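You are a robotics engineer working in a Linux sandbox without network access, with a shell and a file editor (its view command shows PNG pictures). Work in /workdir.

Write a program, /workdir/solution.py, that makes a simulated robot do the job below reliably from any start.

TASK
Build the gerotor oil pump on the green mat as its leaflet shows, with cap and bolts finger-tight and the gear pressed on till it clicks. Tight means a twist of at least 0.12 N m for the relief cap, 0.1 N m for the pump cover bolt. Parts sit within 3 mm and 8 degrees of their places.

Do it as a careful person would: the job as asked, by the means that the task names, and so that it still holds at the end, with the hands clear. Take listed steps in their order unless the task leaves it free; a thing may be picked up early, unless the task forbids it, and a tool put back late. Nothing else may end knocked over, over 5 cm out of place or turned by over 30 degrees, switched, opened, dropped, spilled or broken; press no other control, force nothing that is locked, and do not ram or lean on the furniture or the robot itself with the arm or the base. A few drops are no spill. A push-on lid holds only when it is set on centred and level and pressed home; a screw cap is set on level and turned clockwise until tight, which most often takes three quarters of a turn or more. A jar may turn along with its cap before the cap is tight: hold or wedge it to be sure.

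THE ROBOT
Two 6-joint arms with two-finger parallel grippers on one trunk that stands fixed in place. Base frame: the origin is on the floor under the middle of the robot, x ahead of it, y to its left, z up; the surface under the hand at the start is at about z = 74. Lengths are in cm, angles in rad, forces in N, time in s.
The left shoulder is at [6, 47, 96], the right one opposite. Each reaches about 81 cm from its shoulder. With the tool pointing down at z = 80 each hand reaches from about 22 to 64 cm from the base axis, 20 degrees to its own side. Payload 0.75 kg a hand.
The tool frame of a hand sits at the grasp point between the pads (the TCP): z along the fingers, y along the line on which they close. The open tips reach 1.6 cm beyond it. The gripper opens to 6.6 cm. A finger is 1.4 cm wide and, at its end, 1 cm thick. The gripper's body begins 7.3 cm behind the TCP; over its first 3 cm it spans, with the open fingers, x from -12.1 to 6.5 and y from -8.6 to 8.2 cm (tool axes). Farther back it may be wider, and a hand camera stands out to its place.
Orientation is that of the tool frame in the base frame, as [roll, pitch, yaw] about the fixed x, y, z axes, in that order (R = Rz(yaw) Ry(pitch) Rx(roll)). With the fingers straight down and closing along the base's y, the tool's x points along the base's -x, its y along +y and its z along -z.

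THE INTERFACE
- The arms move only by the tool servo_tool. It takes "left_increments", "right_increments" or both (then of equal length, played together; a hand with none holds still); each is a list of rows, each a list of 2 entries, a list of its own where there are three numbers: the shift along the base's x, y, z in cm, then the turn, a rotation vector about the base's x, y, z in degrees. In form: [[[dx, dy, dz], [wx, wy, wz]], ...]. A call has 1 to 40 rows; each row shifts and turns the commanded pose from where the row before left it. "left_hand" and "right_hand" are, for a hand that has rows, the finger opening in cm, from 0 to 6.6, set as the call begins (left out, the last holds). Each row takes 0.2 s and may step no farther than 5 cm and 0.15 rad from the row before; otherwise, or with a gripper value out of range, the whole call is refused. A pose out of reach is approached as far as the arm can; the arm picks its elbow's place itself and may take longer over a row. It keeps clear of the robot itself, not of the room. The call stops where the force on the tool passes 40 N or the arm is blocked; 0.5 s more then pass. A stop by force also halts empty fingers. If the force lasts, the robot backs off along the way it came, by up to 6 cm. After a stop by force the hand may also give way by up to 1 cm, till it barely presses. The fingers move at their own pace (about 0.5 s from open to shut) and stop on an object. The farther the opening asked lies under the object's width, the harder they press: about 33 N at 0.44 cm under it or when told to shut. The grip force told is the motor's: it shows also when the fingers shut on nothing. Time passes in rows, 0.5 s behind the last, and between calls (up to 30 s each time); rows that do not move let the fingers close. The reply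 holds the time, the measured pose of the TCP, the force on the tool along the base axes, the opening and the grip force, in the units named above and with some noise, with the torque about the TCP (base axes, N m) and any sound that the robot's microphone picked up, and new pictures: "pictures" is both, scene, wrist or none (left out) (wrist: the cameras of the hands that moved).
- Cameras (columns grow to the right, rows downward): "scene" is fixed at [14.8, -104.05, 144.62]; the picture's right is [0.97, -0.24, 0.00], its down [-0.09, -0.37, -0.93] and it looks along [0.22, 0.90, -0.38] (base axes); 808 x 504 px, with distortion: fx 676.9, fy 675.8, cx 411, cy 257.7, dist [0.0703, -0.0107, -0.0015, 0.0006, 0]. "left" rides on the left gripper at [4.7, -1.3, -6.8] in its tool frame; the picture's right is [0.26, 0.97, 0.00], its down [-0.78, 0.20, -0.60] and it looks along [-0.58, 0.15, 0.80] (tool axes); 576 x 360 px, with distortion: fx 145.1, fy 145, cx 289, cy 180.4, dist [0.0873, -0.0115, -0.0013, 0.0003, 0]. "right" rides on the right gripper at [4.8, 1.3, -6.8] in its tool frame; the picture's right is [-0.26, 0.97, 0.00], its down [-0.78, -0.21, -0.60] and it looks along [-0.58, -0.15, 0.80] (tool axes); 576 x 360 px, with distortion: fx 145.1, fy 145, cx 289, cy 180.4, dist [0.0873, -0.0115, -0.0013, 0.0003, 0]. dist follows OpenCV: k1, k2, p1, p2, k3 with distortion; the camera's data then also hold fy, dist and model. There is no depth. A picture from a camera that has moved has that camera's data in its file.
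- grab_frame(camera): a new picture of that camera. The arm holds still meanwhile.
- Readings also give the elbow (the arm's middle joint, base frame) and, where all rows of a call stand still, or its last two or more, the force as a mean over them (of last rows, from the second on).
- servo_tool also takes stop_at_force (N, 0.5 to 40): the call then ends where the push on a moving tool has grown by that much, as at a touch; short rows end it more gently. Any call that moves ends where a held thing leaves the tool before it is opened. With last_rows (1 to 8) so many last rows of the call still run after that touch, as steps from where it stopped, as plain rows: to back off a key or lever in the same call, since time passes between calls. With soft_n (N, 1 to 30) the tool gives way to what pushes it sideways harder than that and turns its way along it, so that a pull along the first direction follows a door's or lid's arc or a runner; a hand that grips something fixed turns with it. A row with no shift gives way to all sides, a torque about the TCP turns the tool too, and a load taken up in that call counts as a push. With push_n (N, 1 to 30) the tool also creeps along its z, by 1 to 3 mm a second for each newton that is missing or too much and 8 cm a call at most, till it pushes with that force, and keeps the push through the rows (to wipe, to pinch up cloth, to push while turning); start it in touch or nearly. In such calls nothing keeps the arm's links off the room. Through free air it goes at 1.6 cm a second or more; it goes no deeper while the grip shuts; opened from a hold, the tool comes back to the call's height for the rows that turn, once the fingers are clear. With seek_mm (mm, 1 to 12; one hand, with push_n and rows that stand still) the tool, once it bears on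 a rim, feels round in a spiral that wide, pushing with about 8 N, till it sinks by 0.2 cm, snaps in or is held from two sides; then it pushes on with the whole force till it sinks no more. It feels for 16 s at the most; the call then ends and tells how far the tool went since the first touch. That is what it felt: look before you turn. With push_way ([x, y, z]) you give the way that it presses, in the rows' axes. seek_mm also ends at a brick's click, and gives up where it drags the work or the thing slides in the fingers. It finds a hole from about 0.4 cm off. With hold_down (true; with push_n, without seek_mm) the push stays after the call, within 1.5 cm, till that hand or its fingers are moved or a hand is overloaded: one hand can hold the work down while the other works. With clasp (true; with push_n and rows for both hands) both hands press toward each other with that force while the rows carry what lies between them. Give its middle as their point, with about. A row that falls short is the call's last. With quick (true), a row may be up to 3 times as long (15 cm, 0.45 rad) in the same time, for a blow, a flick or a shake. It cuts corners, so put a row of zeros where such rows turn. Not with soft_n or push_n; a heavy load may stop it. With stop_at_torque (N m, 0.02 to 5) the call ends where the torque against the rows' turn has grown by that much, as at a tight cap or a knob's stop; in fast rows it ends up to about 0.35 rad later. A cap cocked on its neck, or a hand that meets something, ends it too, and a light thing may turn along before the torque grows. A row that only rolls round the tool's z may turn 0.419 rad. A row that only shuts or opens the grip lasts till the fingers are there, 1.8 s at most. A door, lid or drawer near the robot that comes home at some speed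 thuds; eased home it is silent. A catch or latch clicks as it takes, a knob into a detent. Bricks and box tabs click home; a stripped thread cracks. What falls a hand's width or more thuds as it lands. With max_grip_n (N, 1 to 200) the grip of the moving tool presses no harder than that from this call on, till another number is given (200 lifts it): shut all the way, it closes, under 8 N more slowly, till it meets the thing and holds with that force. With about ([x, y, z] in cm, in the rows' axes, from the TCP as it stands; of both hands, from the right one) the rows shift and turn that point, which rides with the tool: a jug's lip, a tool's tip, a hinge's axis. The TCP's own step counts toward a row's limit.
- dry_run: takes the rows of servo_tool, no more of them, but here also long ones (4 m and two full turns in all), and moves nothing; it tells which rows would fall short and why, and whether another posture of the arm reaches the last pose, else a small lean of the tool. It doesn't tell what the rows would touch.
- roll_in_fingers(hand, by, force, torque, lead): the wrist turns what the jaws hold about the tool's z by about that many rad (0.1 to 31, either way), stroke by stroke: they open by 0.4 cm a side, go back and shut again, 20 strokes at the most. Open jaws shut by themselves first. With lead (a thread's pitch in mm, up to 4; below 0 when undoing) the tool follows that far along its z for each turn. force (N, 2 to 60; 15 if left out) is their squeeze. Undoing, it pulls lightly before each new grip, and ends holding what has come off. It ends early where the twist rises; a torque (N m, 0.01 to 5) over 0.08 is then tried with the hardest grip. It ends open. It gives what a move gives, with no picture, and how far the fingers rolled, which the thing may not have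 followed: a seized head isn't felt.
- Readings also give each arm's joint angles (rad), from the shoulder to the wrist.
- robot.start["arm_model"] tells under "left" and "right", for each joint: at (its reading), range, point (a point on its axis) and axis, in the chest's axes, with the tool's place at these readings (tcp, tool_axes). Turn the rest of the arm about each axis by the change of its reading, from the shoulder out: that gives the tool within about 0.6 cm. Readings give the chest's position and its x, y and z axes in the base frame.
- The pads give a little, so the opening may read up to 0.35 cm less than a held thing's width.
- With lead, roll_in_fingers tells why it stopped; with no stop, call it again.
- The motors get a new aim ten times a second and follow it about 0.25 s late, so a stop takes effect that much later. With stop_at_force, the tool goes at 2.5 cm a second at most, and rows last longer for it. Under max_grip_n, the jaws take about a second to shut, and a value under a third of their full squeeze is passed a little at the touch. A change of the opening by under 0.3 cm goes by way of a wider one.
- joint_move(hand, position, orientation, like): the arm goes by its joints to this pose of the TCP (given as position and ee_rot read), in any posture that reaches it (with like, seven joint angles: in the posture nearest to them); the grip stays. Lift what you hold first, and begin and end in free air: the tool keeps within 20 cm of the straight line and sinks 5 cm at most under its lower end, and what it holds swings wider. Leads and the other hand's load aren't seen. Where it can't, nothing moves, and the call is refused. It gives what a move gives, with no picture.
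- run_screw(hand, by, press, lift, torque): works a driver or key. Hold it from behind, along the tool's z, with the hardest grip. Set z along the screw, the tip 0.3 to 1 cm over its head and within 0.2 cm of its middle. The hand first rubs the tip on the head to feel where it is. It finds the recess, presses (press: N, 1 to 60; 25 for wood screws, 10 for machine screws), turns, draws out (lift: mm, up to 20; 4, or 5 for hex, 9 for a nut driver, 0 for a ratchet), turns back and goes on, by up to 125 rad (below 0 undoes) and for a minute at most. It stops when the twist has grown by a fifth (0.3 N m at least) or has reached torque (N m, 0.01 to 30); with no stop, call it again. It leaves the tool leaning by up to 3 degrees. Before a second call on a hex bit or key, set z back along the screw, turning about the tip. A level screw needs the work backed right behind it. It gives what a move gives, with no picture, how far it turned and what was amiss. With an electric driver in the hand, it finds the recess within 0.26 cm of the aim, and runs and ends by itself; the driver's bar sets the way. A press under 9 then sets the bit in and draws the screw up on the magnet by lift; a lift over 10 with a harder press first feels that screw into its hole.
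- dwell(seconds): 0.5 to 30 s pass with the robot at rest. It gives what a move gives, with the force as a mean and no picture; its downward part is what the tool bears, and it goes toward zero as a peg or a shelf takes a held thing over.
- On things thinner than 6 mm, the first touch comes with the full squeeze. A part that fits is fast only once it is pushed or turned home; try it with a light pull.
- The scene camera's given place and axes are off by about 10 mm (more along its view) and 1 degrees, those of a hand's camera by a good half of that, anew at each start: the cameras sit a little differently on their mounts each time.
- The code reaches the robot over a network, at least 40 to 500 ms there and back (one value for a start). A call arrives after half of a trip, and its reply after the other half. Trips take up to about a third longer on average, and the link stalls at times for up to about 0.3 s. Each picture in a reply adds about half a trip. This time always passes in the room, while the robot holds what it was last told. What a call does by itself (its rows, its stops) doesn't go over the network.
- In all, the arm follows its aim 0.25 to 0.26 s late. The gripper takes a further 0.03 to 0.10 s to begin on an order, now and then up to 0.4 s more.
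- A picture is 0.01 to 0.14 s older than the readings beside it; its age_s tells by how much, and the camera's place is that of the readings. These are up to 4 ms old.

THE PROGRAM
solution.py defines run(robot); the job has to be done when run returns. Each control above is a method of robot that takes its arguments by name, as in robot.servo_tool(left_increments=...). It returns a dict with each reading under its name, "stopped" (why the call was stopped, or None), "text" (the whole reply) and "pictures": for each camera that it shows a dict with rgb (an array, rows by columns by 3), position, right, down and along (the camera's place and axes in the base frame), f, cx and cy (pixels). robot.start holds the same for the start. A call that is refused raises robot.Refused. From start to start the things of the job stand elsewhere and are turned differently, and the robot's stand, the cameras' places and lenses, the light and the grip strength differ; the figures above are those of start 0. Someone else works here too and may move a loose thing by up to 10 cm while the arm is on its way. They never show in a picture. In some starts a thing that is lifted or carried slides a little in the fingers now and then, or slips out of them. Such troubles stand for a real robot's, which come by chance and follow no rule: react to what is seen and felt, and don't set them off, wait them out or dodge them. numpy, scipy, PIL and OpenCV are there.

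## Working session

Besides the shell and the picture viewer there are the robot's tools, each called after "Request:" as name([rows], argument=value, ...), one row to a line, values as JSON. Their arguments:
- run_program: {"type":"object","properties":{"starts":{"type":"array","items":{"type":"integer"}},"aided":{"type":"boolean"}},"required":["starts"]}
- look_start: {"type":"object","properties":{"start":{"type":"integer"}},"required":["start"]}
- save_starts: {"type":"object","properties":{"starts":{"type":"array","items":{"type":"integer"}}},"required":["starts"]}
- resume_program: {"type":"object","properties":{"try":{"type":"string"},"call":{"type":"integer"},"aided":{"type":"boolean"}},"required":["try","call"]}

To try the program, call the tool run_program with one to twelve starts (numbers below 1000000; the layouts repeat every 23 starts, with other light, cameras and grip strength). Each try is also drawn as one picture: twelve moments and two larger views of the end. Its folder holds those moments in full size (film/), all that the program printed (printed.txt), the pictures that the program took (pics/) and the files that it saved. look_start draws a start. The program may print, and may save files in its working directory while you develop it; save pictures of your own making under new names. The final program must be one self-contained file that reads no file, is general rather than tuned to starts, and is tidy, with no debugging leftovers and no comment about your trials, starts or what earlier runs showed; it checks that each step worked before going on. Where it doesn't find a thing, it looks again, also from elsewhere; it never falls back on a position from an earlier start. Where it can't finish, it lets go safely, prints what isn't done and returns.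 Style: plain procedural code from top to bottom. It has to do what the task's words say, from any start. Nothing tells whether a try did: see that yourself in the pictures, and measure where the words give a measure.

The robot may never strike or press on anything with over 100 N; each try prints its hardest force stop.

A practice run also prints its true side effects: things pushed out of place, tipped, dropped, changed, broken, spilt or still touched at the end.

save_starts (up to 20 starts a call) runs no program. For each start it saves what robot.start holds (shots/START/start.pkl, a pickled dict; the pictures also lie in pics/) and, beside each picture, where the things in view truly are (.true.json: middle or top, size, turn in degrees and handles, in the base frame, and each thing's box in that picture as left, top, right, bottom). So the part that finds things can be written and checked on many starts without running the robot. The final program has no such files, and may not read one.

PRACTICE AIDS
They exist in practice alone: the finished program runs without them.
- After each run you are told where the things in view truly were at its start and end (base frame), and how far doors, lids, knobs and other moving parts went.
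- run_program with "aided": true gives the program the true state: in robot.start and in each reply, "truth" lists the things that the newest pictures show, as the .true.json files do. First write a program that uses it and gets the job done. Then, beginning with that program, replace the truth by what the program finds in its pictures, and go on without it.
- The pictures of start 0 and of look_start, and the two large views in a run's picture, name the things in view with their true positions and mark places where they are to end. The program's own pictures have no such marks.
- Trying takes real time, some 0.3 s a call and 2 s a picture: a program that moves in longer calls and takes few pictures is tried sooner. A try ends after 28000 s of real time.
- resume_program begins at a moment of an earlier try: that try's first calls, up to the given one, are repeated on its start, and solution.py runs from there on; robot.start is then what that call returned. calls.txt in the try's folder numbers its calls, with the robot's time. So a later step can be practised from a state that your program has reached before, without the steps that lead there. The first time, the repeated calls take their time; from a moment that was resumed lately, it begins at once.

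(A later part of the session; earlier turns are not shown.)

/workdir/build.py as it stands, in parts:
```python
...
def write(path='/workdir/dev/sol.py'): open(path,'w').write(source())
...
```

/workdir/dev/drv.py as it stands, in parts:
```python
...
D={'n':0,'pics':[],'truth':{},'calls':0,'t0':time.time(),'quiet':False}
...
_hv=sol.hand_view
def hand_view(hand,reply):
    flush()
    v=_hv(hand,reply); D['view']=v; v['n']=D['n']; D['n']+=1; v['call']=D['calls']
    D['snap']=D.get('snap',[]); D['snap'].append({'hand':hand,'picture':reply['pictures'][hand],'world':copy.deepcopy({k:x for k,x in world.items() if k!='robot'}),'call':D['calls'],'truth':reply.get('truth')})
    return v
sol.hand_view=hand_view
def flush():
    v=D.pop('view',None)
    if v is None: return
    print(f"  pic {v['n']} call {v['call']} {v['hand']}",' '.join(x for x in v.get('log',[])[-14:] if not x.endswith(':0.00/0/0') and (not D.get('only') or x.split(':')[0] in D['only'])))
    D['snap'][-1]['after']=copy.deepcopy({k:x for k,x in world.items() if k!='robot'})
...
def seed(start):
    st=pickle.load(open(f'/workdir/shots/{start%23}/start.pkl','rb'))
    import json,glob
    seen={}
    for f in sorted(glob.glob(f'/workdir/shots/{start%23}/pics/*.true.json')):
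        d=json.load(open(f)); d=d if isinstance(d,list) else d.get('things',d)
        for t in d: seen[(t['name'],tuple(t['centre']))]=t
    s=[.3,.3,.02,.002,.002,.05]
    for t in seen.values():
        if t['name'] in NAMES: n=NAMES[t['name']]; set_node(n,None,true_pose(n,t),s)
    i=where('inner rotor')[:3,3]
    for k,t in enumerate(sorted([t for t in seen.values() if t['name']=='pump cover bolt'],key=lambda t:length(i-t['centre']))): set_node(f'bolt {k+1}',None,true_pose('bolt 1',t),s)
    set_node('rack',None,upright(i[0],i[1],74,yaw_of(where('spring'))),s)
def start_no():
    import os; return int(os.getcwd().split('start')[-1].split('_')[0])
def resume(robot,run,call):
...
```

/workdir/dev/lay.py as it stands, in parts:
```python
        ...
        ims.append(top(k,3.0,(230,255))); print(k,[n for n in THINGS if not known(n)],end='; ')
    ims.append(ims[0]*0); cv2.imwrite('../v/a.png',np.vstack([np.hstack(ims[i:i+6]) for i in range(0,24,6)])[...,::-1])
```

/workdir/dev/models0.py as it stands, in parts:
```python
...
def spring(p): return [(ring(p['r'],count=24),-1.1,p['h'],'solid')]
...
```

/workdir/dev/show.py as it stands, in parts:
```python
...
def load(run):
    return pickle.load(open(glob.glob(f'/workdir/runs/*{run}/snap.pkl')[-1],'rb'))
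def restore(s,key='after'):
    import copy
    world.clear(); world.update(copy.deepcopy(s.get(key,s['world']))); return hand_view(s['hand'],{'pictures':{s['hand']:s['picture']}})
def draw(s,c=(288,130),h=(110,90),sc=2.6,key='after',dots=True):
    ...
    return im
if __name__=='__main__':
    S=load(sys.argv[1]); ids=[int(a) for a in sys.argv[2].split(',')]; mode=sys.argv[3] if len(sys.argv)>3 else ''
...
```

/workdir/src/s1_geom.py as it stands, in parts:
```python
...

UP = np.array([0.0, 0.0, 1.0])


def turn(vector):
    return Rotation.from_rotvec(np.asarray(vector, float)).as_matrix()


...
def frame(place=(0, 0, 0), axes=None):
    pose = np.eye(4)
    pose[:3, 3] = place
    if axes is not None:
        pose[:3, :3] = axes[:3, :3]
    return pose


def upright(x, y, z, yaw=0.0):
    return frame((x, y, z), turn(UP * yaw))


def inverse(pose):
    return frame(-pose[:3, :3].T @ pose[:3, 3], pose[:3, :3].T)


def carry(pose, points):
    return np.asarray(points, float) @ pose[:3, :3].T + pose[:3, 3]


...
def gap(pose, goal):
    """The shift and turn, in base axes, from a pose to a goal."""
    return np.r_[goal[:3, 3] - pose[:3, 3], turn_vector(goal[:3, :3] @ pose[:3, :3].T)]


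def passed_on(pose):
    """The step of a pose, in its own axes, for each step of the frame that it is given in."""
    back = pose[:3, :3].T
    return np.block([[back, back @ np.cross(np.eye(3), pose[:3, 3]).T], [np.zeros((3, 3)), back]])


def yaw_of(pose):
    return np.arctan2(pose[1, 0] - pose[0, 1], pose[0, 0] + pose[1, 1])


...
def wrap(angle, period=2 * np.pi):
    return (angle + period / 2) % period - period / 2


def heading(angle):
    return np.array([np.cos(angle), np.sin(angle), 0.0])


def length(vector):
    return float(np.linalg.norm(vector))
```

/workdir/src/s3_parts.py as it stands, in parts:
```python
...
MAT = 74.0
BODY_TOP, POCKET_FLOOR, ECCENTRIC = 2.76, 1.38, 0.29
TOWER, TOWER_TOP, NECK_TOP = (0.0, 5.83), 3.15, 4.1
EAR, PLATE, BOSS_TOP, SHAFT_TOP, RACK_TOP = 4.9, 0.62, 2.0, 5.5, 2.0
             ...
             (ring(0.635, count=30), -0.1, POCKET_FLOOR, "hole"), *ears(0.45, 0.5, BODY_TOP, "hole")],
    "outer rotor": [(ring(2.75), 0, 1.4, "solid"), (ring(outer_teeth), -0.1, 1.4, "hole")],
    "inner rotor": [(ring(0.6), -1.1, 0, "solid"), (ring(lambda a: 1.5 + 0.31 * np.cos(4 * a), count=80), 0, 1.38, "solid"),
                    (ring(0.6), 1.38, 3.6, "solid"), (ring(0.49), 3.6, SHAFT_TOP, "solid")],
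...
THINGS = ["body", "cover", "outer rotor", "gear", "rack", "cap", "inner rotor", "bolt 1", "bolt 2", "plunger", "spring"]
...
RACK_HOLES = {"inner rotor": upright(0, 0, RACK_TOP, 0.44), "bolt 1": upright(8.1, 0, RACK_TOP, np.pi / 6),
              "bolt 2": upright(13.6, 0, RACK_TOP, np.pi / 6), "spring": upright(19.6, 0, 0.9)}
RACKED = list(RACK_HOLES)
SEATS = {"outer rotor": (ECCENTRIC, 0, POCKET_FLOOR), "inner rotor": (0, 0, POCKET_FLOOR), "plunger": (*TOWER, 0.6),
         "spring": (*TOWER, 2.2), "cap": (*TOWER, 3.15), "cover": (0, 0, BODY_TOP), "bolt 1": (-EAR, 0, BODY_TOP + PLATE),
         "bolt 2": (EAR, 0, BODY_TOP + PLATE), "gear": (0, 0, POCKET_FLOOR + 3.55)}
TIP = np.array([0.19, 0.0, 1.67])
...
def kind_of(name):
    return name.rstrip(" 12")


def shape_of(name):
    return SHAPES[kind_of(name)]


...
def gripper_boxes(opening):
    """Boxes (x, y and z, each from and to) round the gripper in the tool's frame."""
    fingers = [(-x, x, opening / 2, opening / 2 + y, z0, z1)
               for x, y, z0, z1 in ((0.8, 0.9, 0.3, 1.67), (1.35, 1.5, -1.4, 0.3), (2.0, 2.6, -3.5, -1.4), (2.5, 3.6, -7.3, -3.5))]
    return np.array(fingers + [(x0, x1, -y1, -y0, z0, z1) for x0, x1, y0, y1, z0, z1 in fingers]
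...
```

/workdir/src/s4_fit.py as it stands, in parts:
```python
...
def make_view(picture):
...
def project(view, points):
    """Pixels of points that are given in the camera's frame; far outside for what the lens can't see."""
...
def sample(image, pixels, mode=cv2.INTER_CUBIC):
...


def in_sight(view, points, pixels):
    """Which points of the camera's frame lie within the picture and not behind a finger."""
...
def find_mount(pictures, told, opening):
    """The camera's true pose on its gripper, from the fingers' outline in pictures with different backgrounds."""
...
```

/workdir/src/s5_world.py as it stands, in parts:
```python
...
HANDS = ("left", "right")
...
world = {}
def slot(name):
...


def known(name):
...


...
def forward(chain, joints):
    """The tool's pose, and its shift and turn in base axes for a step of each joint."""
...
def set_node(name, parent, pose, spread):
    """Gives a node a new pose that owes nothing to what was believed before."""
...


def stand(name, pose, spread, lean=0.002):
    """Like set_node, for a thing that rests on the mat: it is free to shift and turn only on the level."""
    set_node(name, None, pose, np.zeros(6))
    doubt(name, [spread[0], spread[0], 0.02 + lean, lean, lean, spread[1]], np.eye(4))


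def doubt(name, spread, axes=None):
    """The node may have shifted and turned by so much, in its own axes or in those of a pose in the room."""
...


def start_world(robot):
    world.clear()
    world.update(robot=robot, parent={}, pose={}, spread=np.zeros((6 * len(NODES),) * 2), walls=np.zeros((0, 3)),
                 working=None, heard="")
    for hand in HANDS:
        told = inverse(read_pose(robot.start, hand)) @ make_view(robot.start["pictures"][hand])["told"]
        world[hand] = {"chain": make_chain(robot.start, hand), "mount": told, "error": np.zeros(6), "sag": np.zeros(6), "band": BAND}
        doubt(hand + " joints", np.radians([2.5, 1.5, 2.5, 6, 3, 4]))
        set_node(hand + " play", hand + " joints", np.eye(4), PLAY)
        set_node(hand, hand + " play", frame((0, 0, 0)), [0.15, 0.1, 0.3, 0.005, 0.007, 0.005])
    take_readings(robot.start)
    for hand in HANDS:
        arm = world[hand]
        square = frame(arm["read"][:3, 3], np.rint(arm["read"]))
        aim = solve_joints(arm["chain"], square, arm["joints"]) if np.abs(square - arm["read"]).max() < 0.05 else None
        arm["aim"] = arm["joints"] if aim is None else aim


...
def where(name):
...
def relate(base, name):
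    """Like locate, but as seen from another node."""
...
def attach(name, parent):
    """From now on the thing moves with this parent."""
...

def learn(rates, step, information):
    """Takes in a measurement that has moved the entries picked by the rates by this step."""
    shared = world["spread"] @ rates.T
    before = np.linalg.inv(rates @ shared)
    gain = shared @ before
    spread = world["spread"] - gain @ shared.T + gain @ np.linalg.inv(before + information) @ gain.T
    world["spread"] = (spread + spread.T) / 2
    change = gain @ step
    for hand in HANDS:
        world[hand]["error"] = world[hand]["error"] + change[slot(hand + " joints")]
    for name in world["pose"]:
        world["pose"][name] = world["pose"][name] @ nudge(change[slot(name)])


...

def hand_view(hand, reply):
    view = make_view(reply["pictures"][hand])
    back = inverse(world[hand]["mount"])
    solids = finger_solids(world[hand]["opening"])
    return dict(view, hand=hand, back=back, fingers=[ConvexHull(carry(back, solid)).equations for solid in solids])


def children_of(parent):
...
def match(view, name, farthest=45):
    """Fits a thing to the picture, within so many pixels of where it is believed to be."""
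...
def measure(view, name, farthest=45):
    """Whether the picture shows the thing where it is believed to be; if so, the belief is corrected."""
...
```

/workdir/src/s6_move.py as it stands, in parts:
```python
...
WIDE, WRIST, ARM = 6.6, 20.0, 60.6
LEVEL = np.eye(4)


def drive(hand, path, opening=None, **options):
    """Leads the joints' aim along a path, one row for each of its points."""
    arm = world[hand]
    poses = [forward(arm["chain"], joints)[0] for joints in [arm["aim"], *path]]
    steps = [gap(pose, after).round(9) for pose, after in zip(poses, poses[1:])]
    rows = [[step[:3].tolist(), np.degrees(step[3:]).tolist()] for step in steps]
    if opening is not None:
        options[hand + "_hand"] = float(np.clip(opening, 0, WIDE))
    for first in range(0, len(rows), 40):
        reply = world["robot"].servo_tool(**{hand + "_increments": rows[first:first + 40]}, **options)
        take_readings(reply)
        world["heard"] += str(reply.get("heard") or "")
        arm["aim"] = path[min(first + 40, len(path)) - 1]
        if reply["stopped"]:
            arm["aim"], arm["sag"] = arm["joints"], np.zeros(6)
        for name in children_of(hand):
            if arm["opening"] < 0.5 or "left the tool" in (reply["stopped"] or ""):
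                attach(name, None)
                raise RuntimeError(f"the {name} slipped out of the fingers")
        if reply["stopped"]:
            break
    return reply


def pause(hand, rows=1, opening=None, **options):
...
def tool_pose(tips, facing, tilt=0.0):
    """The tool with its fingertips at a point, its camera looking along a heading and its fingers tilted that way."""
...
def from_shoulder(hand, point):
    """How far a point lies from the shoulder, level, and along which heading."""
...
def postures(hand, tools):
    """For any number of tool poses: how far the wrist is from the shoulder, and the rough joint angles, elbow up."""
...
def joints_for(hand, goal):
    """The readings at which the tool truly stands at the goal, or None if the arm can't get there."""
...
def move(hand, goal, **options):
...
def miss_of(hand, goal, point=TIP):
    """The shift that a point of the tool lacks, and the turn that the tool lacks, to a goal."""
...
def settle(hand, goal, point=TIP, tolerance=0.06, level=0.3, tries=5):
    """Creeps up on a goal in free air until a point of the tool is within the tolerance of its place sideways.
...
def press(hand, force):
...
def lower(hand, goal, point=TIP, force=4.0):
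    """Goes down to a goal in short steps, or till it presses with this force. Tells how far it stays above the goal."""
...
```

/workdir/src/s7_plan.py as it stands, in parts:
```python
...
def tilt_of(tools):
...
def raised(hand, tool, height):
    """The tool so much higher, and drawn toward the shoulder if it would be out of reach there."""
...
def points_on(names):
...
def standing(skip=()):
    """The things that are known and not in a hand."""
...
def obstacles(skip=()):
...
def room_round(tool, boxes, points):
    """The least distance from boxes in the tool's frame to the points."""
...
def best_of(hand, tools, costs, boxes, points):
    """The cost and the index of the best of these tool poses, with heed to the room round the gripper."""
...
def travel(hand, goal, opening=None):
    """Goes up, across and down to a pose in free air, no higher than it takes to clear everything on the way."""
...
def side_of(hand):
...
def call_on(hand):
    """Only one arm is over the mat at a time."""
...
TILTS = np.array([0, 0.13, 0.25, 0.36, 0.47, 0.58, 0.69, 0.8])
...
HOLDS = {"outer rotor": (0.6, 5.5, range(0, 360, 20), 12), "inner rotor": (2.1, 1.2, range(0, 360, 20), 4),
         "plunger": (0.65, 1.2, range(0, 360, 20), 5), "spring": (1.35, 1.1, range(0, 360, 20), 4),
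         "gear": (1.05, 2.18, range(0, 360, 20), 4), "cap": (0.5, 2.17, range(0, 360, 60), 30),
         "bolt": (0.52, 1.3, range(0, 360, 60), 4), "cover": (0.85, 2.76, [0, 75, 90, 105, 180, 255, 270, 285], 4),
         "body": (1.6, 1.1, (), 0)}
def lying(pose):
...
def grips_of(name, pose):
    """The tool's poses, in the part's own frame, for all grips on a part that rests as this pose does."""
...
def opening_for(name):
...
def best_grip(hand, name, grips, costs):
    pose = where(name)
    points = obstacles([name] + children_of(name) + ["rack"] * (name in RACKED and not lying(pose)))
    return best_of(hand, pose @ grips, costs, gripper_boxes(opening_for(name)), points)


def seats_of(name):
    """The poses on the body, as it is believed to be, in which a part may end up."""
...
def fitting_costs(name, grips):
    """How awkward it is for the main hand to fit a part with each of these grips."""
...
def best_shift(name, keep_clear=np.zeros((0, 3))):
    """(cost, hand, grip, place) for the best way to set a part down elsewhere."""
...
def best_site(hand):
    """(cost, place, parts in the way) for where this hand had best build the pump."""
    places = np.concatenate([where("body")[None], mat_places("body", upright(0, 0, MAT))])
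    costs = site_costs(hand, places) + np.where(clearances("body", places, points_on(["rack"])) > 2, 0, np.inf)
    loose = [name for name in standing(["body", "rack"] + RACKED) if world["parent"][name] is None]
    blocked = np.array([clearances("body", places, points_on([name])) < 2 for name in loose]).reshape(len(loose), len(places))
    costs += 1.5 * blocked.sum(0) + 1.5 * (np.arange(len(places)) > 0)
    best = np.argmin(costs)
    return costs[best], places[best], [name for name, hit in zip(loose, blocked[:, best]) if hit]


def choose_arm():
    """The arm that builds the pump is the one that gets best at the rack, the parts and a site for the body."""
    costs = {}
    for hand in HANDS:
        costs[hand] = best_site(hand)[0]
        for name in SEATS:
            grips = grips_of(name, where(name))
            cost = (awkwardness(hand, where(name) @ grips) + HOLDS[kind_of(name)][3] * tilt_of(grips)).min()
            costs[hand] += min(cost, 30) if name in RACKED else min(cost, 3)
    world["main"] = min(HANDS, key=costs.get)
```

```bash
cd /workdir; python3 - <<'E'
s=open('src/s5_world.py').read()
s=s.replace('''def learn(rates, step, information):''','''def displace(name, step):
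    """Moves a node by a known step in its own frame."""
    change = np.eye(len(world["spread"]))
    change[slot(name), slot(name)] = passed_on(step)
    world["spread"] = change @ world["spread"] @ change.T
    world["pose"][name] = world["pose"][name] @ step


def learn(rates, step, information):''')
s=s.replace('''def hand_view(hand, reply):
    view = make_view(reply["pictures"][hand])''','''def hand_view(hand, picture):
    view = make_view(picture)''')
s=s.replace('lean, lean, spread[1]], np.eye(4))','lean, lean, spread[1]], LEVEL)')
open('src/s5_world.py','w').write(s)
s=open('src/s6_move.py').read()
s=s.replace('LEVEL = np.eye(4)\n','').replace('                attach(name, None)\n','                note_loss(name)\n')
open('src/s6_move.py','w').write(s)
s=open('src/s1_geom.py').read()
s=s.replace('UP = np.array([0.0, 0.0, 1.0])\n','UP = np.array([0.0, 0.0, 1.0])\nLEVEL = np.eye(4)\n')
open('src/s1_geom.py','w').write(s)
s=open('src/s7_plan.py').read()
s=s.replace('["rack"] * (name in RACKED and not lying(pose))','[world["parent"][name]]')
s=s.replace('standing(["body", "rack"] + RACKED)','standing(["body", "rack"])')
s=s.replace('min(cost, 30) if name in RACKED else min(cost, 3)','min(cost, 30 if name in RACK_HOLES else 3)').replace('"cap": (0.5, 2.17, range(0, 360, 60), 30)','"cap": (0.5, 2.17, range(0, 360, 60), 6)')
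open('src/s7_plan.py','w').write(s)
s=open('src/s3_parts.py').read()
s=s.replace('RACKED = list(RACK_HOLES)\n','')
open('src/s3_parts.py','w').write(s)
E
cat > src/s8_find.py <<'E'
# ---------------------------------------------------------------- finding things

TOP_CELL = 0.2
GREEN, GREY, BRASS, RED = range(4)
PAINTS = {"cap": BRASS, "plunger": BRASS, "bolt": BRASS, "spring": RED}
# The turn in degrees after which a kind looks the same, and how it may lie when it has fallen over: lean and roll.
PERIODS = {"outer rotor": 72, "inner rotor": 90, "cover": 180, "cap": 60, "bolt": 60, "gear": 15, "plunger": 1, "spring": 1}
FALLEN = {"plunger": [(90, 0)], "spring": [(90, 0)], "cap": [(90, 30)], "bolt": [(73, 0), (102, 30)],
          "inner rotor": [(90, 45), (103, 45)]}
SURVEY = [((36, 15, 20), 0.0), ((49, 18, 19), 0.0), ((56, 21, 19), 0.33)]


def picture_by(hand):
    return hand_view(hand, pause(hand, pictures="wrist")["pictures"][hand])


def measure_all(view):
    """The things that a picture shows where they are believed to be."""
    return [name for name in THINGS if known(name) and measure(view, name)]


def look(hand):
    return measure_all(picture_by(hand))


def paint_of(name):
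    return PAINTS.get(kind_of(name), GREY)


def painted(view):
    """For each pixel, how much it looks like the green mat, grey metal, brass and the red spring."""
    if "paint" not in view:
        red, green, blue = view["tone"].transpose(2, 0, 1)
        leaf = (green - np.maximum(red, blue)) / (green + 20)
        cool = (np.maximum(green, blue) - red) / (np.maximum(green, blue) + 20)
        brass = np.clip(((np.minimum(red, green) - blue) / (green + 20) - 0.12) / 0.2, 0, 1) * np.clip(2 - cool / 0.04, 0, 1)
        ruddy = np.clip(((red - np.maximum(green, blue)) / (red + 20) - 0.15) / 0.15, 0, 1)
        grey = np.clip((0.2 - cool) / 0.12, 0, 1) * (1 - np.maximum(brass, ruddy))
        view["paint"] = np.dstack([np.clip((leaf - 0.04) / 0.05, 0, 1), grey, brass * (1 - ruddy), ruddy])
    return view["paint"]


def from_above(view, centre, half):
    """The picture's paints laid out on a level square just over the mat, and which cells of it are in clear sight."""
    camera = where(view["hand"]) @ inverse(view["back"])
    steps = np.arange(-half, half, TOP_CELL)
    x, y = np.meshgrid(centre[0] + steps, centre[1] + steps)
    grid = np.dstack([x, y, np.full_like(x, MAT + 1)])
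    points = carry(inverse(camera), grid)
    pixels = project(view, points)
    seen = in_sight(view, points, pixels) & (np.linalg.norm(points, axis=2) < 14 + 1.1 * (camera[2, 3] - MAT))
    seen = cv2.erode(seen.astype(np.float32), np.ones((3, 3), np.uint8))
    return {"grid": grid, "eye": camera[:3, 3], "seen": seen, "paint": sample(painted(view), pixels, cv2.INTER_LINEAR)}


def cells_of(top, name, pose):
    """The cells of a view from above that a thing covers."""
    rays = carry(pose, shape_of(name)["bulk"]) - top["eye"]
    spots = top["eye"] + rays * np.minimum((MAT + 1 - top["eye"][2]) / np.minimum(rays[:, 2:], -1e-3), 3)
    return np.rint((spots - top["grid"][0, 0])[:, :2] / TOP_CELL).astype(int)


def disc(size):
    return cv2.getStructuringElement(cv2.MORPH_ELLIPSE, (size, size))


def likeness(top, signed, name, pose, reach=7):
    """How well a thing's silhouette, shifted by some cells, covers its paint and no more; and the pose so shifted."""
    cells = cells_of(top, name, pose)
    low = cells.min(0) - 6
    mask = np.zeros((cells.max(0) + 7 - low)[::-1], np.float32)
    mask[cells[:, 1] - low[1], cells[:, 0] - low[0]] = 1
    mask = cv2.morphologyEx(mask, cv2.MORPH_CLOSE, disc(3))
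    band = cv2.dilate(mask, disc(9)) - cv2.dilate(mask, disc(3))
    window = cv2.warpAffine(signed, np.c_[np.eye(2), reach - low], (mask.shape[1] + 2 * reach, mask.shape[0] + 2 * reach))
    _, score, _, shift = cv2.minMaxLoc(cv2.matchTemplate(window, mask / mask.sum() - band / band.sum(), cv2.TM_CCORR))
    return score / 2, frame((*(np.array(shift) - reach) * TOP_CELL, 0)) @ pose


def rests_of(name, fallen):
    """Poses in which a thing may rest on the mat with its middle, or the rack with its spring, over the origin."""
    kind, rests = kind_of(name), []
    ways = [(0, 0)] * (kind not in ("bolt", "inner rotor")) + FALLEN.get(kind, []) * fallen
    for lean, roll in np.radians(ways):
        axes = turn((0, lean, 0)) @ turn(UP * roll)
        middle = RACK_HOLES["spring"][:3, 3] if name == "rack" else axes @ shape_of(name)["bulk"].mean(0)
        rest = frame((-middle[0], -middle[1], MAT - (shape_of(name)["edges"][:, :3] @ axes[2]).min()), axes)
        period, step = (360, 15) if lean else (PERIODS.get(kind, 360), 3 if name == "rack" else 9)
        rests += [upright(0, 0, 0, yaw) @ rest for yaw in np.radians(np.arange(0, period, step))]
    return rests


def guesses_for(view, name, near, radius, fallen):
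    """(likeness, pose) for the patches of a thing's paint that look the most like it, the best first."""
    top = from_above(view, near, radius + 8)
    shown = top["seen"].copy()
    for other in THINGS:
        if known(other) and other not in [name] + children_of(name) and paint_of(other) == paint_of(name):
            cells = np.clip(cells_of(top, other, where(other)), 0, len(shown) - 1)
            shown[cells[:, 1], cells[:, 0]] = 0
    shown = cv2.erode(shown, disc(5))
    signed = (2 * top["paint"][..., paint_of(name)] - 1) * shown
    beacon = "spring" if name == "rack" else name
    size = np.ptp(shape_of(beacon)["bulk"][:, :2], axis=0).min() / TOP_CELL
    paint = top["paint"][..., paint_of(beacon)] * shown
    peaks = cv2.GaussianBlur(paint, (0, 0), 0.35 * size) - 0.7 * cv2.GaussianBlur(paint, (0, 0), 0.8 * size)
    green, seen = (cv2.GaussianBlur(layer, (0, 0), 3.5 / TOP_CELL) for layer in (top["paint"][..., GREEN] * top["seen"], top["seen"]))
    away = np.linalg.norm(top["grid"][..., :2] - near[:2], axis=2)
    likely = (away < radius) & ((green > 0.2 * seen) | (fallen & (away < 14))) & (peaks > 0.06)
    rows, columns = np.nonzero(likely & (peaks == cv2.dilate(peaks, disc(9))))
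    guesses, rests = [], rests_of(name, fallen)
    for index in np.argsort(-peaks[rows, columns])[:5]:
        place = frame((*top["grid"][rows[index], columns[index], :2], 0))
        guesses += sorted((likeness(top, signed, name, place @ rest) for rest in rests), key=lambda guess: -guess[0])[:8]
    return sorted((guess for guess in guesses if guess[0] > 0.45), key=lambda guess: -guess[0])[:8]


def detect(view, name, near, radius, fallen=False):
    """Looks for a loose thing afresh, by its paint and its edges. Tells whether it is found; if so, it is believed there."""
    before = {"pose": dict(world["pose"]), "parent": dict(world["parent"]), "spread": world["spread"].copy()}
    best = (0.0, None)
    for like, pose in guesses_for(view, name, near, radius, fallen):
        stand(name, pose, (1.5, 0.15), 0.1 if lying(pose) and kind_of(name) in ("bolt", "inner rotor") else 0.002)
        fit = match(view, name, 3)
        if fit["score"] > 0.4 and fit["strain"] < 20 and like + fit["score"] > max(best[0], 1.1):
            best = like + fit["score"], pose
    world.update(before)
    if best[1] is None:
        return False
    stand(name, best[1], (1.5, 0.15), 0.1 if lying(best[1]) and kind_of(name) in ("bolt", "inner rotor") else 0.002)
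    measure(view, name, 3)
    measure(view, name, 3)
    return True


def measure_turned(view, name):
    """Like measure, for a part that may have turned about its axis by any amount."""
    period = np.radians(PERIODS[kind_of(name)])
    count, scores = int(period / 0.2) + 1, []
    doubt(name, [0, 0, 0, 0, 0, 0.1])
    for _ in range(count):
        scores.append(match(view, name)["score"])
        displace(name, upright(0, 0, 0, period / count))
    displace(name, upright(0, 0, 0, wrap(np.argmax(scores) * period / count, period) - period))
    return measure(view, name)


def outline_mat(greens):
    """Takes the green mat's outline from the points seen on it, and fences off the leaflet behind it and the next mat."""
    pose, rack = upright(0, 0, MAT, yaw_of(where("rack"))), where("rack")[:3, 3]
    low, high = np.percentile(carry(inverse(pose), greens)[:, :2], [0.2, 99.8], axis=0)
    pose, half = pose @ frame((*(low + high) / 2, 0)), (high - low) / 2
    back = -np.sign(carry(inverse(pose), rack)[1])
    profile = [(0.7, z) for z in range(9)] + [(1.3 + 0.725 * z, 8 + z) for z in range(27)]
    leaflet = [(x, back * (half[1] + y), z) for x in np.arange(-40, 40, 1.5) for y, z in profile]
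    profile = [(5, z) for z in range(8)] + [(x, 8.2) for x in np.arange(5, 25, 1.5)]
    other_kit = [(half[0] + x, y, z) for y in np.arange(-half[1], half[1], 1.5) for x, z in profile]
    world["mat"], world["walls"] = (pose, half), carry(pose, leaflet + other_kit)


def survey_poses(hand, aside=0.0):
    sign = side_of(hand)
    return [tool_pose((x, sign * y, MAT + z), sign * (aside - 0.15), tilt) for (x, y, z), tilt in SURVEY]


def survey():
    """Both hands calibrate their cameras and look over the mat until the whole kit is known."""
    greens = []
    for aside in (0.0, -0.6, 0.5):
        for hand in HANDS[::1 if world["working"] == "left" else -1]:
            call_on(hand)
            poses, pictures = survey_poses(hand, aside), [world["robot"].start["pictures"][hand]]
            if not aside:
                for pose in poses[::-1]:
                    move(hand, pose, opening=WIDE)
                    pictures.append(pause(hand, pictures="wrist")["pictures"][hand])
                world[hand]["mount"] = find_mount(pictures, world[hand]["mount"], world[hand]["opening"])[0]
            for pose in poses:
                move(hand, pose)
                view = picture_by(hand)
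                measure_all(view)
                for name in THINGS:
                    if not known(name) and name not in RACK_HOLES and detect(view, name, pose[:3, 3], 30) and name == "rack":
                        for part, hole in RACK_HOLES.items():
                            set_node(part, "rack", hole, [0.08, 0.08, 0.03, 0.003, 0.003, 0.05])
                top = from_above(view, pose[:3, 3], 34)
                green = cv2.erode(top["paint"][..., GREEN] * top["seen"], disc(3)) > 0.5
                greens.append((top["eye"] + (top["grid"][green] - top["eye"]) * (1 + 1 / (top["eye"][2] - MAT - 1)))[::7])
        if all(known(name) for name in THINGS):
            return outline_mat(np.vstack(greens))
    raise RuntimeError("not found: " + ", ".join(name for name in THINGS if not known(name)))


def view_over(hand, point, distance, turned=0.0):
    """(cost, pose) for a hand to have a point in clear sight from this far, turned about so from its bearing."""
    facings = from_shoulder(hand, point)[1] + turned + np.array([0, -0.4, 0.4, -0.8, 0.8])
    sight = frame(TIP - (4.75 - 0.26 * distance, 0, 0.97 * distance - 6.75))
    tools = np.array([tool_pose(point, facing, tilt) @ sight for facing in facings for tilt in TILTS])
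    costs = np.repeat([0, 0.2, 0.2, 0.4, 0.4], len(TILTS))
    cost, index = best_of(hand, tools, costs, gripper_boxes(WIDE) + (-0.7, 0.7), obstacles())
    return cost, None if index is None else tools[index]


def view_of(point, distance, turned=0.0):
    """A picture of a point, by the main hand unless that is free and the other gets there much better; or None."""
    main = world["main"]
    hands = [main] if children_of(main) else HANDS
    views = [(*view_over(hand, point, distance, turned), hand) for hand in hands]
    _, pose, hand = min(views, key=lambda view: view[0] + 2.5 * (view[2] != world["working"]))
    if pose is None:
        return None
    call_on(hand)
    travel(hand, pose, None if children_of(hand) else WIDE)
    return picture_by(hand)


def top_of(name):
    return np.r_[where(name)[:2, 3], points_on([name] + children_of(name))[:, 2].max()]


def inspect(name):
    """Takes a close look at a loose part. If it isn't there, looks round about and then over the whole mat."""
    mat, half = world["mat"]
    sweep = [carry(mat, (x * half[0], y * half[1], 0)) for x, y in ((0.5, 0.5), (0.5, -0.5), (-0.5, -0.5), (-0.5, 0.5))]
    last = np.r_[where(name)[:2, 3], MAT]
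    for point, turned in [(None, 0), (last, 0.0), (last, 0.9), (last, -0.9)] + [(point, 0.0) for point in sweep]:
        if point is not None:
            view = view_of(point, 25, turned)
            if view is None or not look_for(view, name, point, 25):
                continue
        for distance in (12, 17):
            view = view_of(top_of(name), distance)
            if view is not None and look_for(view, name, where(name)[:3, 3], 12):
                return
    raise RuntimeError(f"the {name} was not found")


def look_for(view, name, near, radius):
    for other in THINGS:
        if other not in [name] + children_of(name):
            measure(view, other)
    return detect(view, name, near, radius, True)


def note_loss(name):
    """A part that has left the fingers is taken to be beneath them, in its hole if it was over one."""
    pose = where(name)
    homes = {"rack": RACK_HOLES[name][:3, 3] if name in RACK_HOLES else None, "body": SEATS.get(name)}
    for parent, home in homes.items():
        if home is not None and length((carry(where(parent), home) - pose[:3, 3])[:2]) < 1.0 and not lying(pose):
            return set_node(name, parent, upright(*home, yaw_of(relate(parent, name)[0])), [0.08, 0.08, 0.5, 0.02, 0.02, 0.1])
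    stand(name, upright(*pose[:2, 3], MAT, yaw_of(pose)), (1.0, 0.2))
E
cat > src/s9_job.py <<'E'
# ---------------------------------------------------------------- handling a part

# The height on the body at which a part begins to enter, how far it is led in, and how far will do.
ENTRIES = {"outer rotor": (BODY_TOP, 0.5, 0.25), "inner rotor": (BODY_TOP, 1.4, 1.05), "plunger": (NECK_TOP, 0.5, 0.25),
           "spring": (NECK_TOP, 1.1, 0.5), "cap": (NECK_TOP + 0.5, 0.85, 0.3), "cover": (POCKET_FLOOR + SHAFT_TOP, 4.15, 3.75),
           "bolt": (BODY_TOP + PLATE + 1.5, 0.8, 0.4), "gear": (POCKET_FLOOR + SHAFT_TOP, 1.9, 1.2)}


def expect(hand, name, shift):
    """Measures a thing that may have moved a little since it was last seen."""
    doubt(name, [shift, shift, 0, 0, 0, shift / 6], LEVEL)
    if name not in look(hand):
        raise RuntimeError(f"the {name} is not where it was")


def withdraw(hand, heights=(0.8, 4)):
    start = where(hand)
    for height in heights:
        move(hand, raised(hand, start, height), pace=0.8)


def pick(hand, name, grip):
    def goal(height):
        return raised(hand, where(name) @ grip, height)
    tall = top_of(name)[2] - carry(goal(0), TIP)[2]
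    call_on(hand)
    travel(hand, goal(tall + 2.5), opening_for(name))
    expect(hand, name, 0.15)
    move(hand, goal(min(tall, 1.3) + 0.6), pace=1)
    expect(hand, name, 0.03)
    settle(hand, goal(min(tall, 1.3) + 0.6), tolerance=0.1)
    if lower(hand, goal(0)) > 0.35:
        raise RuntimeError(f"the fingers met something on their way to the {name}")
    press(hand, 0)
    look(hand)
    pause(hand, 3, 0)
    width = HOLDS[kind_of(name)][1]
    if not 0.85 * width - 0.35 < world[hand]["opening"] < width + 0.45:
        raise RuntimeError(f"the fingers did not get the {name}")
    attach(name, hand)
    pose = world["pose"][name]
    displace(name, inverse(pose) @ frame((0, -carry(pose @ grip, TIP)[1], 0)) @ pose)
    doubt(name, [0.04, 0.04, 0.02, 0.005, 0.005, 0.05], where(hand))
    look(hand)
    withdraw(hand, (0.6, 1.8, 3.2))


def check_hold(hand, name):
    """Measures the held part anew, as it may have slid or drooped in the fingers."""
    view = picture_by(hand)
    droop = 0.03 if name in ("body", "cover") else 0.008
    for slide in (0.12, 0.5):
        doubt(name, [0.02, 0.02, slide, droop, droop, 0.01], LEVEL)
        if measure(view, name):
            break
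        doubt(name, [0.2, 0.02, 0.2, 0.01, 0.1, 0.01], where(hand))
    return view


def let_go(hand, name, parent, pose):
    """Opens the fingers and draws back. The part is taken to come to rest at a pose on the parent."""
    press(hand, 0)
    if parent is None:
        stand(name, pose, (0.3, 0.1), 0.002 + 0.05 * lying(pose))
    else:
        set_node(name, parent, pose, [0.04, 0.04, 0.15, 0.01, 0.01, 0.06])
    pause(hand, 3, world[hand]["opening"] + 1.3)
    withdraw(hand)


def put(hand, name, place):
    def goal(height):
        return raised(hand, place @ inverse(world["pose"][name]), height)
    travel(hand, goal(2))
    measure_all(check_hold(hand, name))
    if lower(hand, goal(-0.3)) > 0.9:
        raise RuntimeError(f"the {name} met something as it was set down")
    let_go(hand, name, None, frame((*where(name)[:2, 3], place[2, 3]), place))
    look(hand)


def shift(name, plan):
    _, hand, grip, place = plan
    if hand is None:
        raise RuntimeError(f"there is no way to move the {name}")
    pick(hand, name, grip)
    put(hand, name, place)


def place_body():
    """Sees to it that the body stands on the mat where the main hand can work on it from straight above."""
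    for _ in range(8):
        inspect("body")
        _, site, in_the_way = best_site(world["main"])
        if length(gap(site, where("body"))) < 0.01 and not in_the_way:
            return
        if in_the_way:
            inspect(in_the_way[0])
            shift(in_the_way[0], best_shift(in_the_way[0], carry(site, shape_of("body")["bulk"][::9])))
        else:
            shift("body", best_shift("body"))
    raise RuntimeError("the body could not be brought within reach")


def fetch(name):
    """Gets a part into the main hand, by way of a nearer place on the mat where that makes it easier to fit."""
    hand = world["main"]
    for _ in range(4):
        if world["parent"][name] is None:
            inspect(name)
        grips = grips_of(name, where(name))
        cost, index = best_grip(hand, name, grips, fitting_costs(name, grips))
        plan = best_shift(name) if cost > 2.5 else (np.inf, None, None, None)
        if index is not None and cost < plan[0] + 0.5:
            return pick(hand, name, grips[index])
        shift(name, plan)
    raise RuntimeError(f"the {name} could not be brought within reach")


def choose_seat(hand, name):
    """The way to turn the held part on the body that suits the arm and leaves the body in the camera's sight."""
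    seats, (entry, depth, _) = seats_of(name), ENTRIES[kind_of(name)]
    tools = where("body") @ frame(UP * (entry - depth + 0.3 - SEATS[name][2])) @ seats @ inverse(world["pose"][name])
    outward = where("body")[:3, :3] @ (*SEATS[name][:2], 0) / 5
    boxes = np.delete(gripper_boxes(opening_for(name)), [0, 4], axis=0)
    index = best_of(hand, tools, 0.3 + 0.3 * tools[:, :3, 0] @ outward, boxes, obstacles())[1]
    if index is None:
        raise RuntimeError(f"the {name} is held in a way in which it can't be fitted")
    return seats[index]


def insert(name):
    """Leads the held part into its seat, and tries again, a little to the side, where it bears on a rim."""
    hand, (entry, depth, enough) = world["main"], ENTRIES[kind_of(name)]
    chosen, offset, height = choose_seat(hand, name), np.zeros(3), entry

    def seat():
        return min(seats_of(name), key=lambda pose: length(gap(pose, chosen)))

    def goal(level):
        place = seat()
        if kind_of(name) == "bolt":
            holes = carry(world["pose"]["cover"], [(-EAR, 0, PLATE), (EAR, 0, PLATE)])
            place[:2, 3] += 0.7 * (holes[np.argmax(holes @ place[:3, 3])] - place[:3, 3])[:2]
        return where("body") @ frame(offset + UP * (level - place[2, 3])) @ place @ inverse(world["pose"][name])

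    def foot():
        return carry(world["pose"][name], UP * shape_of(name)["bounds"][0, 2])
    travel(hand, raised(hand, goal(entry), 2))
    check_hold(hand, name)
    expect(hand, "body", 0.25)
    move(hand, goal(entry + 0.5), pace=0.8)
    for attempt in range(10):
        for _ in range(3):
            settle(hand, goal(height + 0.4), foot())
            expect(hand, "body", 0.02)
            if length(miss_of(hand, goal(height), foot())[:2]) < 0.07:
                break
        height = entry - depth + lower(hand, goal(entry - depth), foot())
        if entry - height > enough:
            return seat()
        move(hand, goal(height + 0.6), pace=0.5)
        check_hold(hand, name)
        doubt("body", [0.1, 0.1, 0, 0, 0, 0.02])
        offset = 0.08 * np.sqrt(attempt) * heading(2.4 * attempt)
    raise RuntimeError(f"the {name} did not go in")
E
python3 build.py; cd dev; python3 - <<'E'
s=open('drv.py').read()
s=s.replace("""def hand_view(hand,reply):
    flush()
    v=_hv(hand,reply);""","""def hand_view(hand,picture):
    flush(); reply=D.get('last',{})
    v=_hv(hand,picture);""").replace("'picture':reply['pictures'][hand]","'picture':picture")
s=s.replace("copy.deepcopy({k:x for k,x in world.items() if k!='robot'})","snap()").replace("def flush():","def snap(): return {k:(x if k=='walls' else copy.deepcopy(x)) for k,x in world.items() if k!='robot'}\ndef flush():")
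s=s.replace("    set_node('rack',None,upright(i[0],i[1],74,yaw_of(where('spring'))),s)","""    set_node('rack',None,upright(i[0],i[1],74,yaw_of(where('spring'))),s)
    for n,h in RACK_HOLES.items(): set_node(n,'rack',h,[.08,.08,.03,.003,.003,.05])
    outline_mat(carry(where('rack'),[(x,y,0) for x in (-5,35) for y in (-6.5,33.5)]*2))""")
open('drv.py','w').write(s)
s=open('show.py').read()
s=s.replace("hand_view(s['hand'],{'pictures':{s['hand']:s['picture']}})","hand_view(s['hand'],s['picture'])")
open('show.py','w').write(s)
E
cat > mock.py <<'E'
"""kinematic mock of the planner: no robot, no vision"""
from lay import *
LOG=[]
def _move(hand,goal,opening=None,**k):
    j=sol.joints_for(hand,goal)
    if j is None: raise RuntimeError(f'{hand} unreachable {goal[:3,3]}')
    a=world[hand]
    if opening is not None: a['opening']=opening
    pts=obstacles(M['skip']); r=min(room_round(forward(a['chain'],q)[0],gripper_boxes(a['opening']),pts) for q in np.linspace(a['joints'],j,12))
    if r<.2: LOG.append(f'!room {r:.2f} {M["now"]} at {goal[:3,3].round()}')
    a['joints']=a['aim']=j
M={'skip':[],'now':''}
def _lower(hand,goal,point=TIP,force=4):
    world[hand]['joints']=sol.joints_for(hand,goal); return 0.
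def _pause(hand,rows=1,opening=None,**k):
    if opening is not None: world[hand]['opening']=opening if opening else HOLDS[kind_of(M['now'])][1]-.1
    return {}
def _inspect(n):
    M['skip']=[]; M['now']=n
    v=view_of(top_of(n),12) or view_of(top_of(n),17)
    if not v: LOG.append('!no view '+n)
_pick=sol.pick
def pick(h,n,g):
    M['now']=n; M['skip']=[n,world['parent'][n]]; LOG.append(f"{n[:3]}{n[-1] if 'bolt' in n else ''}:{h[0]}{np.degrees(tilt_of(where(n)@g)):.0f}"); _pick(h,n,g)
_put=sol.put
def put(h,n,p): LOG[-1]+='>'; _put(h,n,p)
sol.pick=pick; sol.put=put
sol.move=_move; sol.lower=_lower; sol.pause=_pause; sol.inspect=_inspect
sol.settle=lambda h,g,*a,**k:None
sol.press=lambda *a,**k:None
sol.picture_by=lambda h:{'hand':h}
sol.measure=lambda *a:True
def build(k,prep=None):
    LOG.clear(); load(k)
    if prep: prep()
    t=time.time(); choose_arm(); LOG.append(world['main']); ims=[top(k,3.0,(230,255))]
    try:
        call_on(world['main']); sol.place_body(); ims.append(top(k,3.0,(230,255)))
        for n in SEATS:
            sol.fetch(n); M['skip']=['body']+children_of('body'); seat=sol.insert(n); LOG[-1]+='/%.1f'%postures(world['main'],where(world['main']))[1][3]; sol.let_go(world['main'],n,'body',seat)
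    except RuntimeError as e: LOG.append('!! '+str(e))
    print(k,' '.join(LOG),'%.0fs'%(time.time()-t)); return ims[-1]
if __name__=='__main__':
    ks=[int(a) for a in sys.argv[1:]] or range(23)
    ims=[build(k) for k in ks]; ims+=[ims[0]*0]*(-len(ims)%6)
    cv2.imwrite('../v/a.png',np.vstack([np.hstack(ims[i:i+6]) for i in range(0,len(ims),6)])[...,::-1])
E
timeout 550 python3 mock.py 0 6 10 14
```

```text
0 left gea:l0> bod:l33> !! right unreachable [63.88 -6.46 80.21] 4s
6 left bod:l0> out:l0/-0.0 inn:l0/0.0 plu:l0/-0.0 spr:l0/-0.0 cap:l27> cap:l0/-0.0 cov:l0/-0.0 bol1:l0/0.0 bol2:l0/-0.0 gea:r0> gea:l0/0.0 !room 0.15 gear at [45. 13. 82.] 8sTraceback (most recent call last):
  File "/workdir/dev/mock.py", line 45, in <module>
    ims=[build(k) for k in ks]; ims+=[ims[0]*0]*(-len(ims)%6)
         ~~~~~^^^
  File "/workdir/dev/mock.py", line 38, in build
    call_on(world['main']); sol.place_body(); ims.append(top(k,3.0,(230,255)))
                            ~~~~~~~~~~~~~~^^
  File "/workdir/dev/sol.py", line 1474, in place_body
    shift("body", best_shift("body"))
    ~~~~~^^^^^^^^^^^^^^^^^^^^^^^^^^^^
  File "/workdir/dev/sol.py", line 1460, in shift
    put(hand, name, place)
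    ~~~^^^^^^^^^^^^^^^^^^^
  File "/workdir/dev/mock.py", line 26, in put
    def put(h,n,p): LOG[-1]+='>'; _put(h,n,p)
                                  ~~~~^^^^^^^
  File "/workdir/dev/sol.py", line 1451, in put
    let_go(hand, name, None, frame((*where(name)[:2, 3], place[2, 3]), place))
                                     ~~~~~^^^^^^
  File "/workdir/dev/sol.py", line 594, in where
    return locate(name)[0]
           ~~~~~~^^^^^^
  File "/workdir/dev/sol.py", line 587, in locate
    base, rates = locate(world["parent"][name])
                  ~~~~~~^^^^^^^^^^^^^^^^^^^^^^^
  File "/workdir/dev/sol.py", line 587, in locate
    base, rates = locate(world["parent"][name])
                  ~~~~~~^^^^^^^^^^^^^^^^^^^^^^^
  File "/workdir/dev/sol.py", line 587, in locate
    base, rates = locate(world["parent"][name])
                  ~~~~~~^^^^^^^^^^^^^^^^^^^^^^^
  File "/workdir/dev/sol.py", line 584, in locate
    pose, turned = forward(arm["chain"], arm["joints"] + arm["error"])
                                         ~~~~~~~~~~~~~~^~~~~~~~~~~~~~
TypeError: unsupported operand type(s) for +: 'NoneType' and 'float'
```

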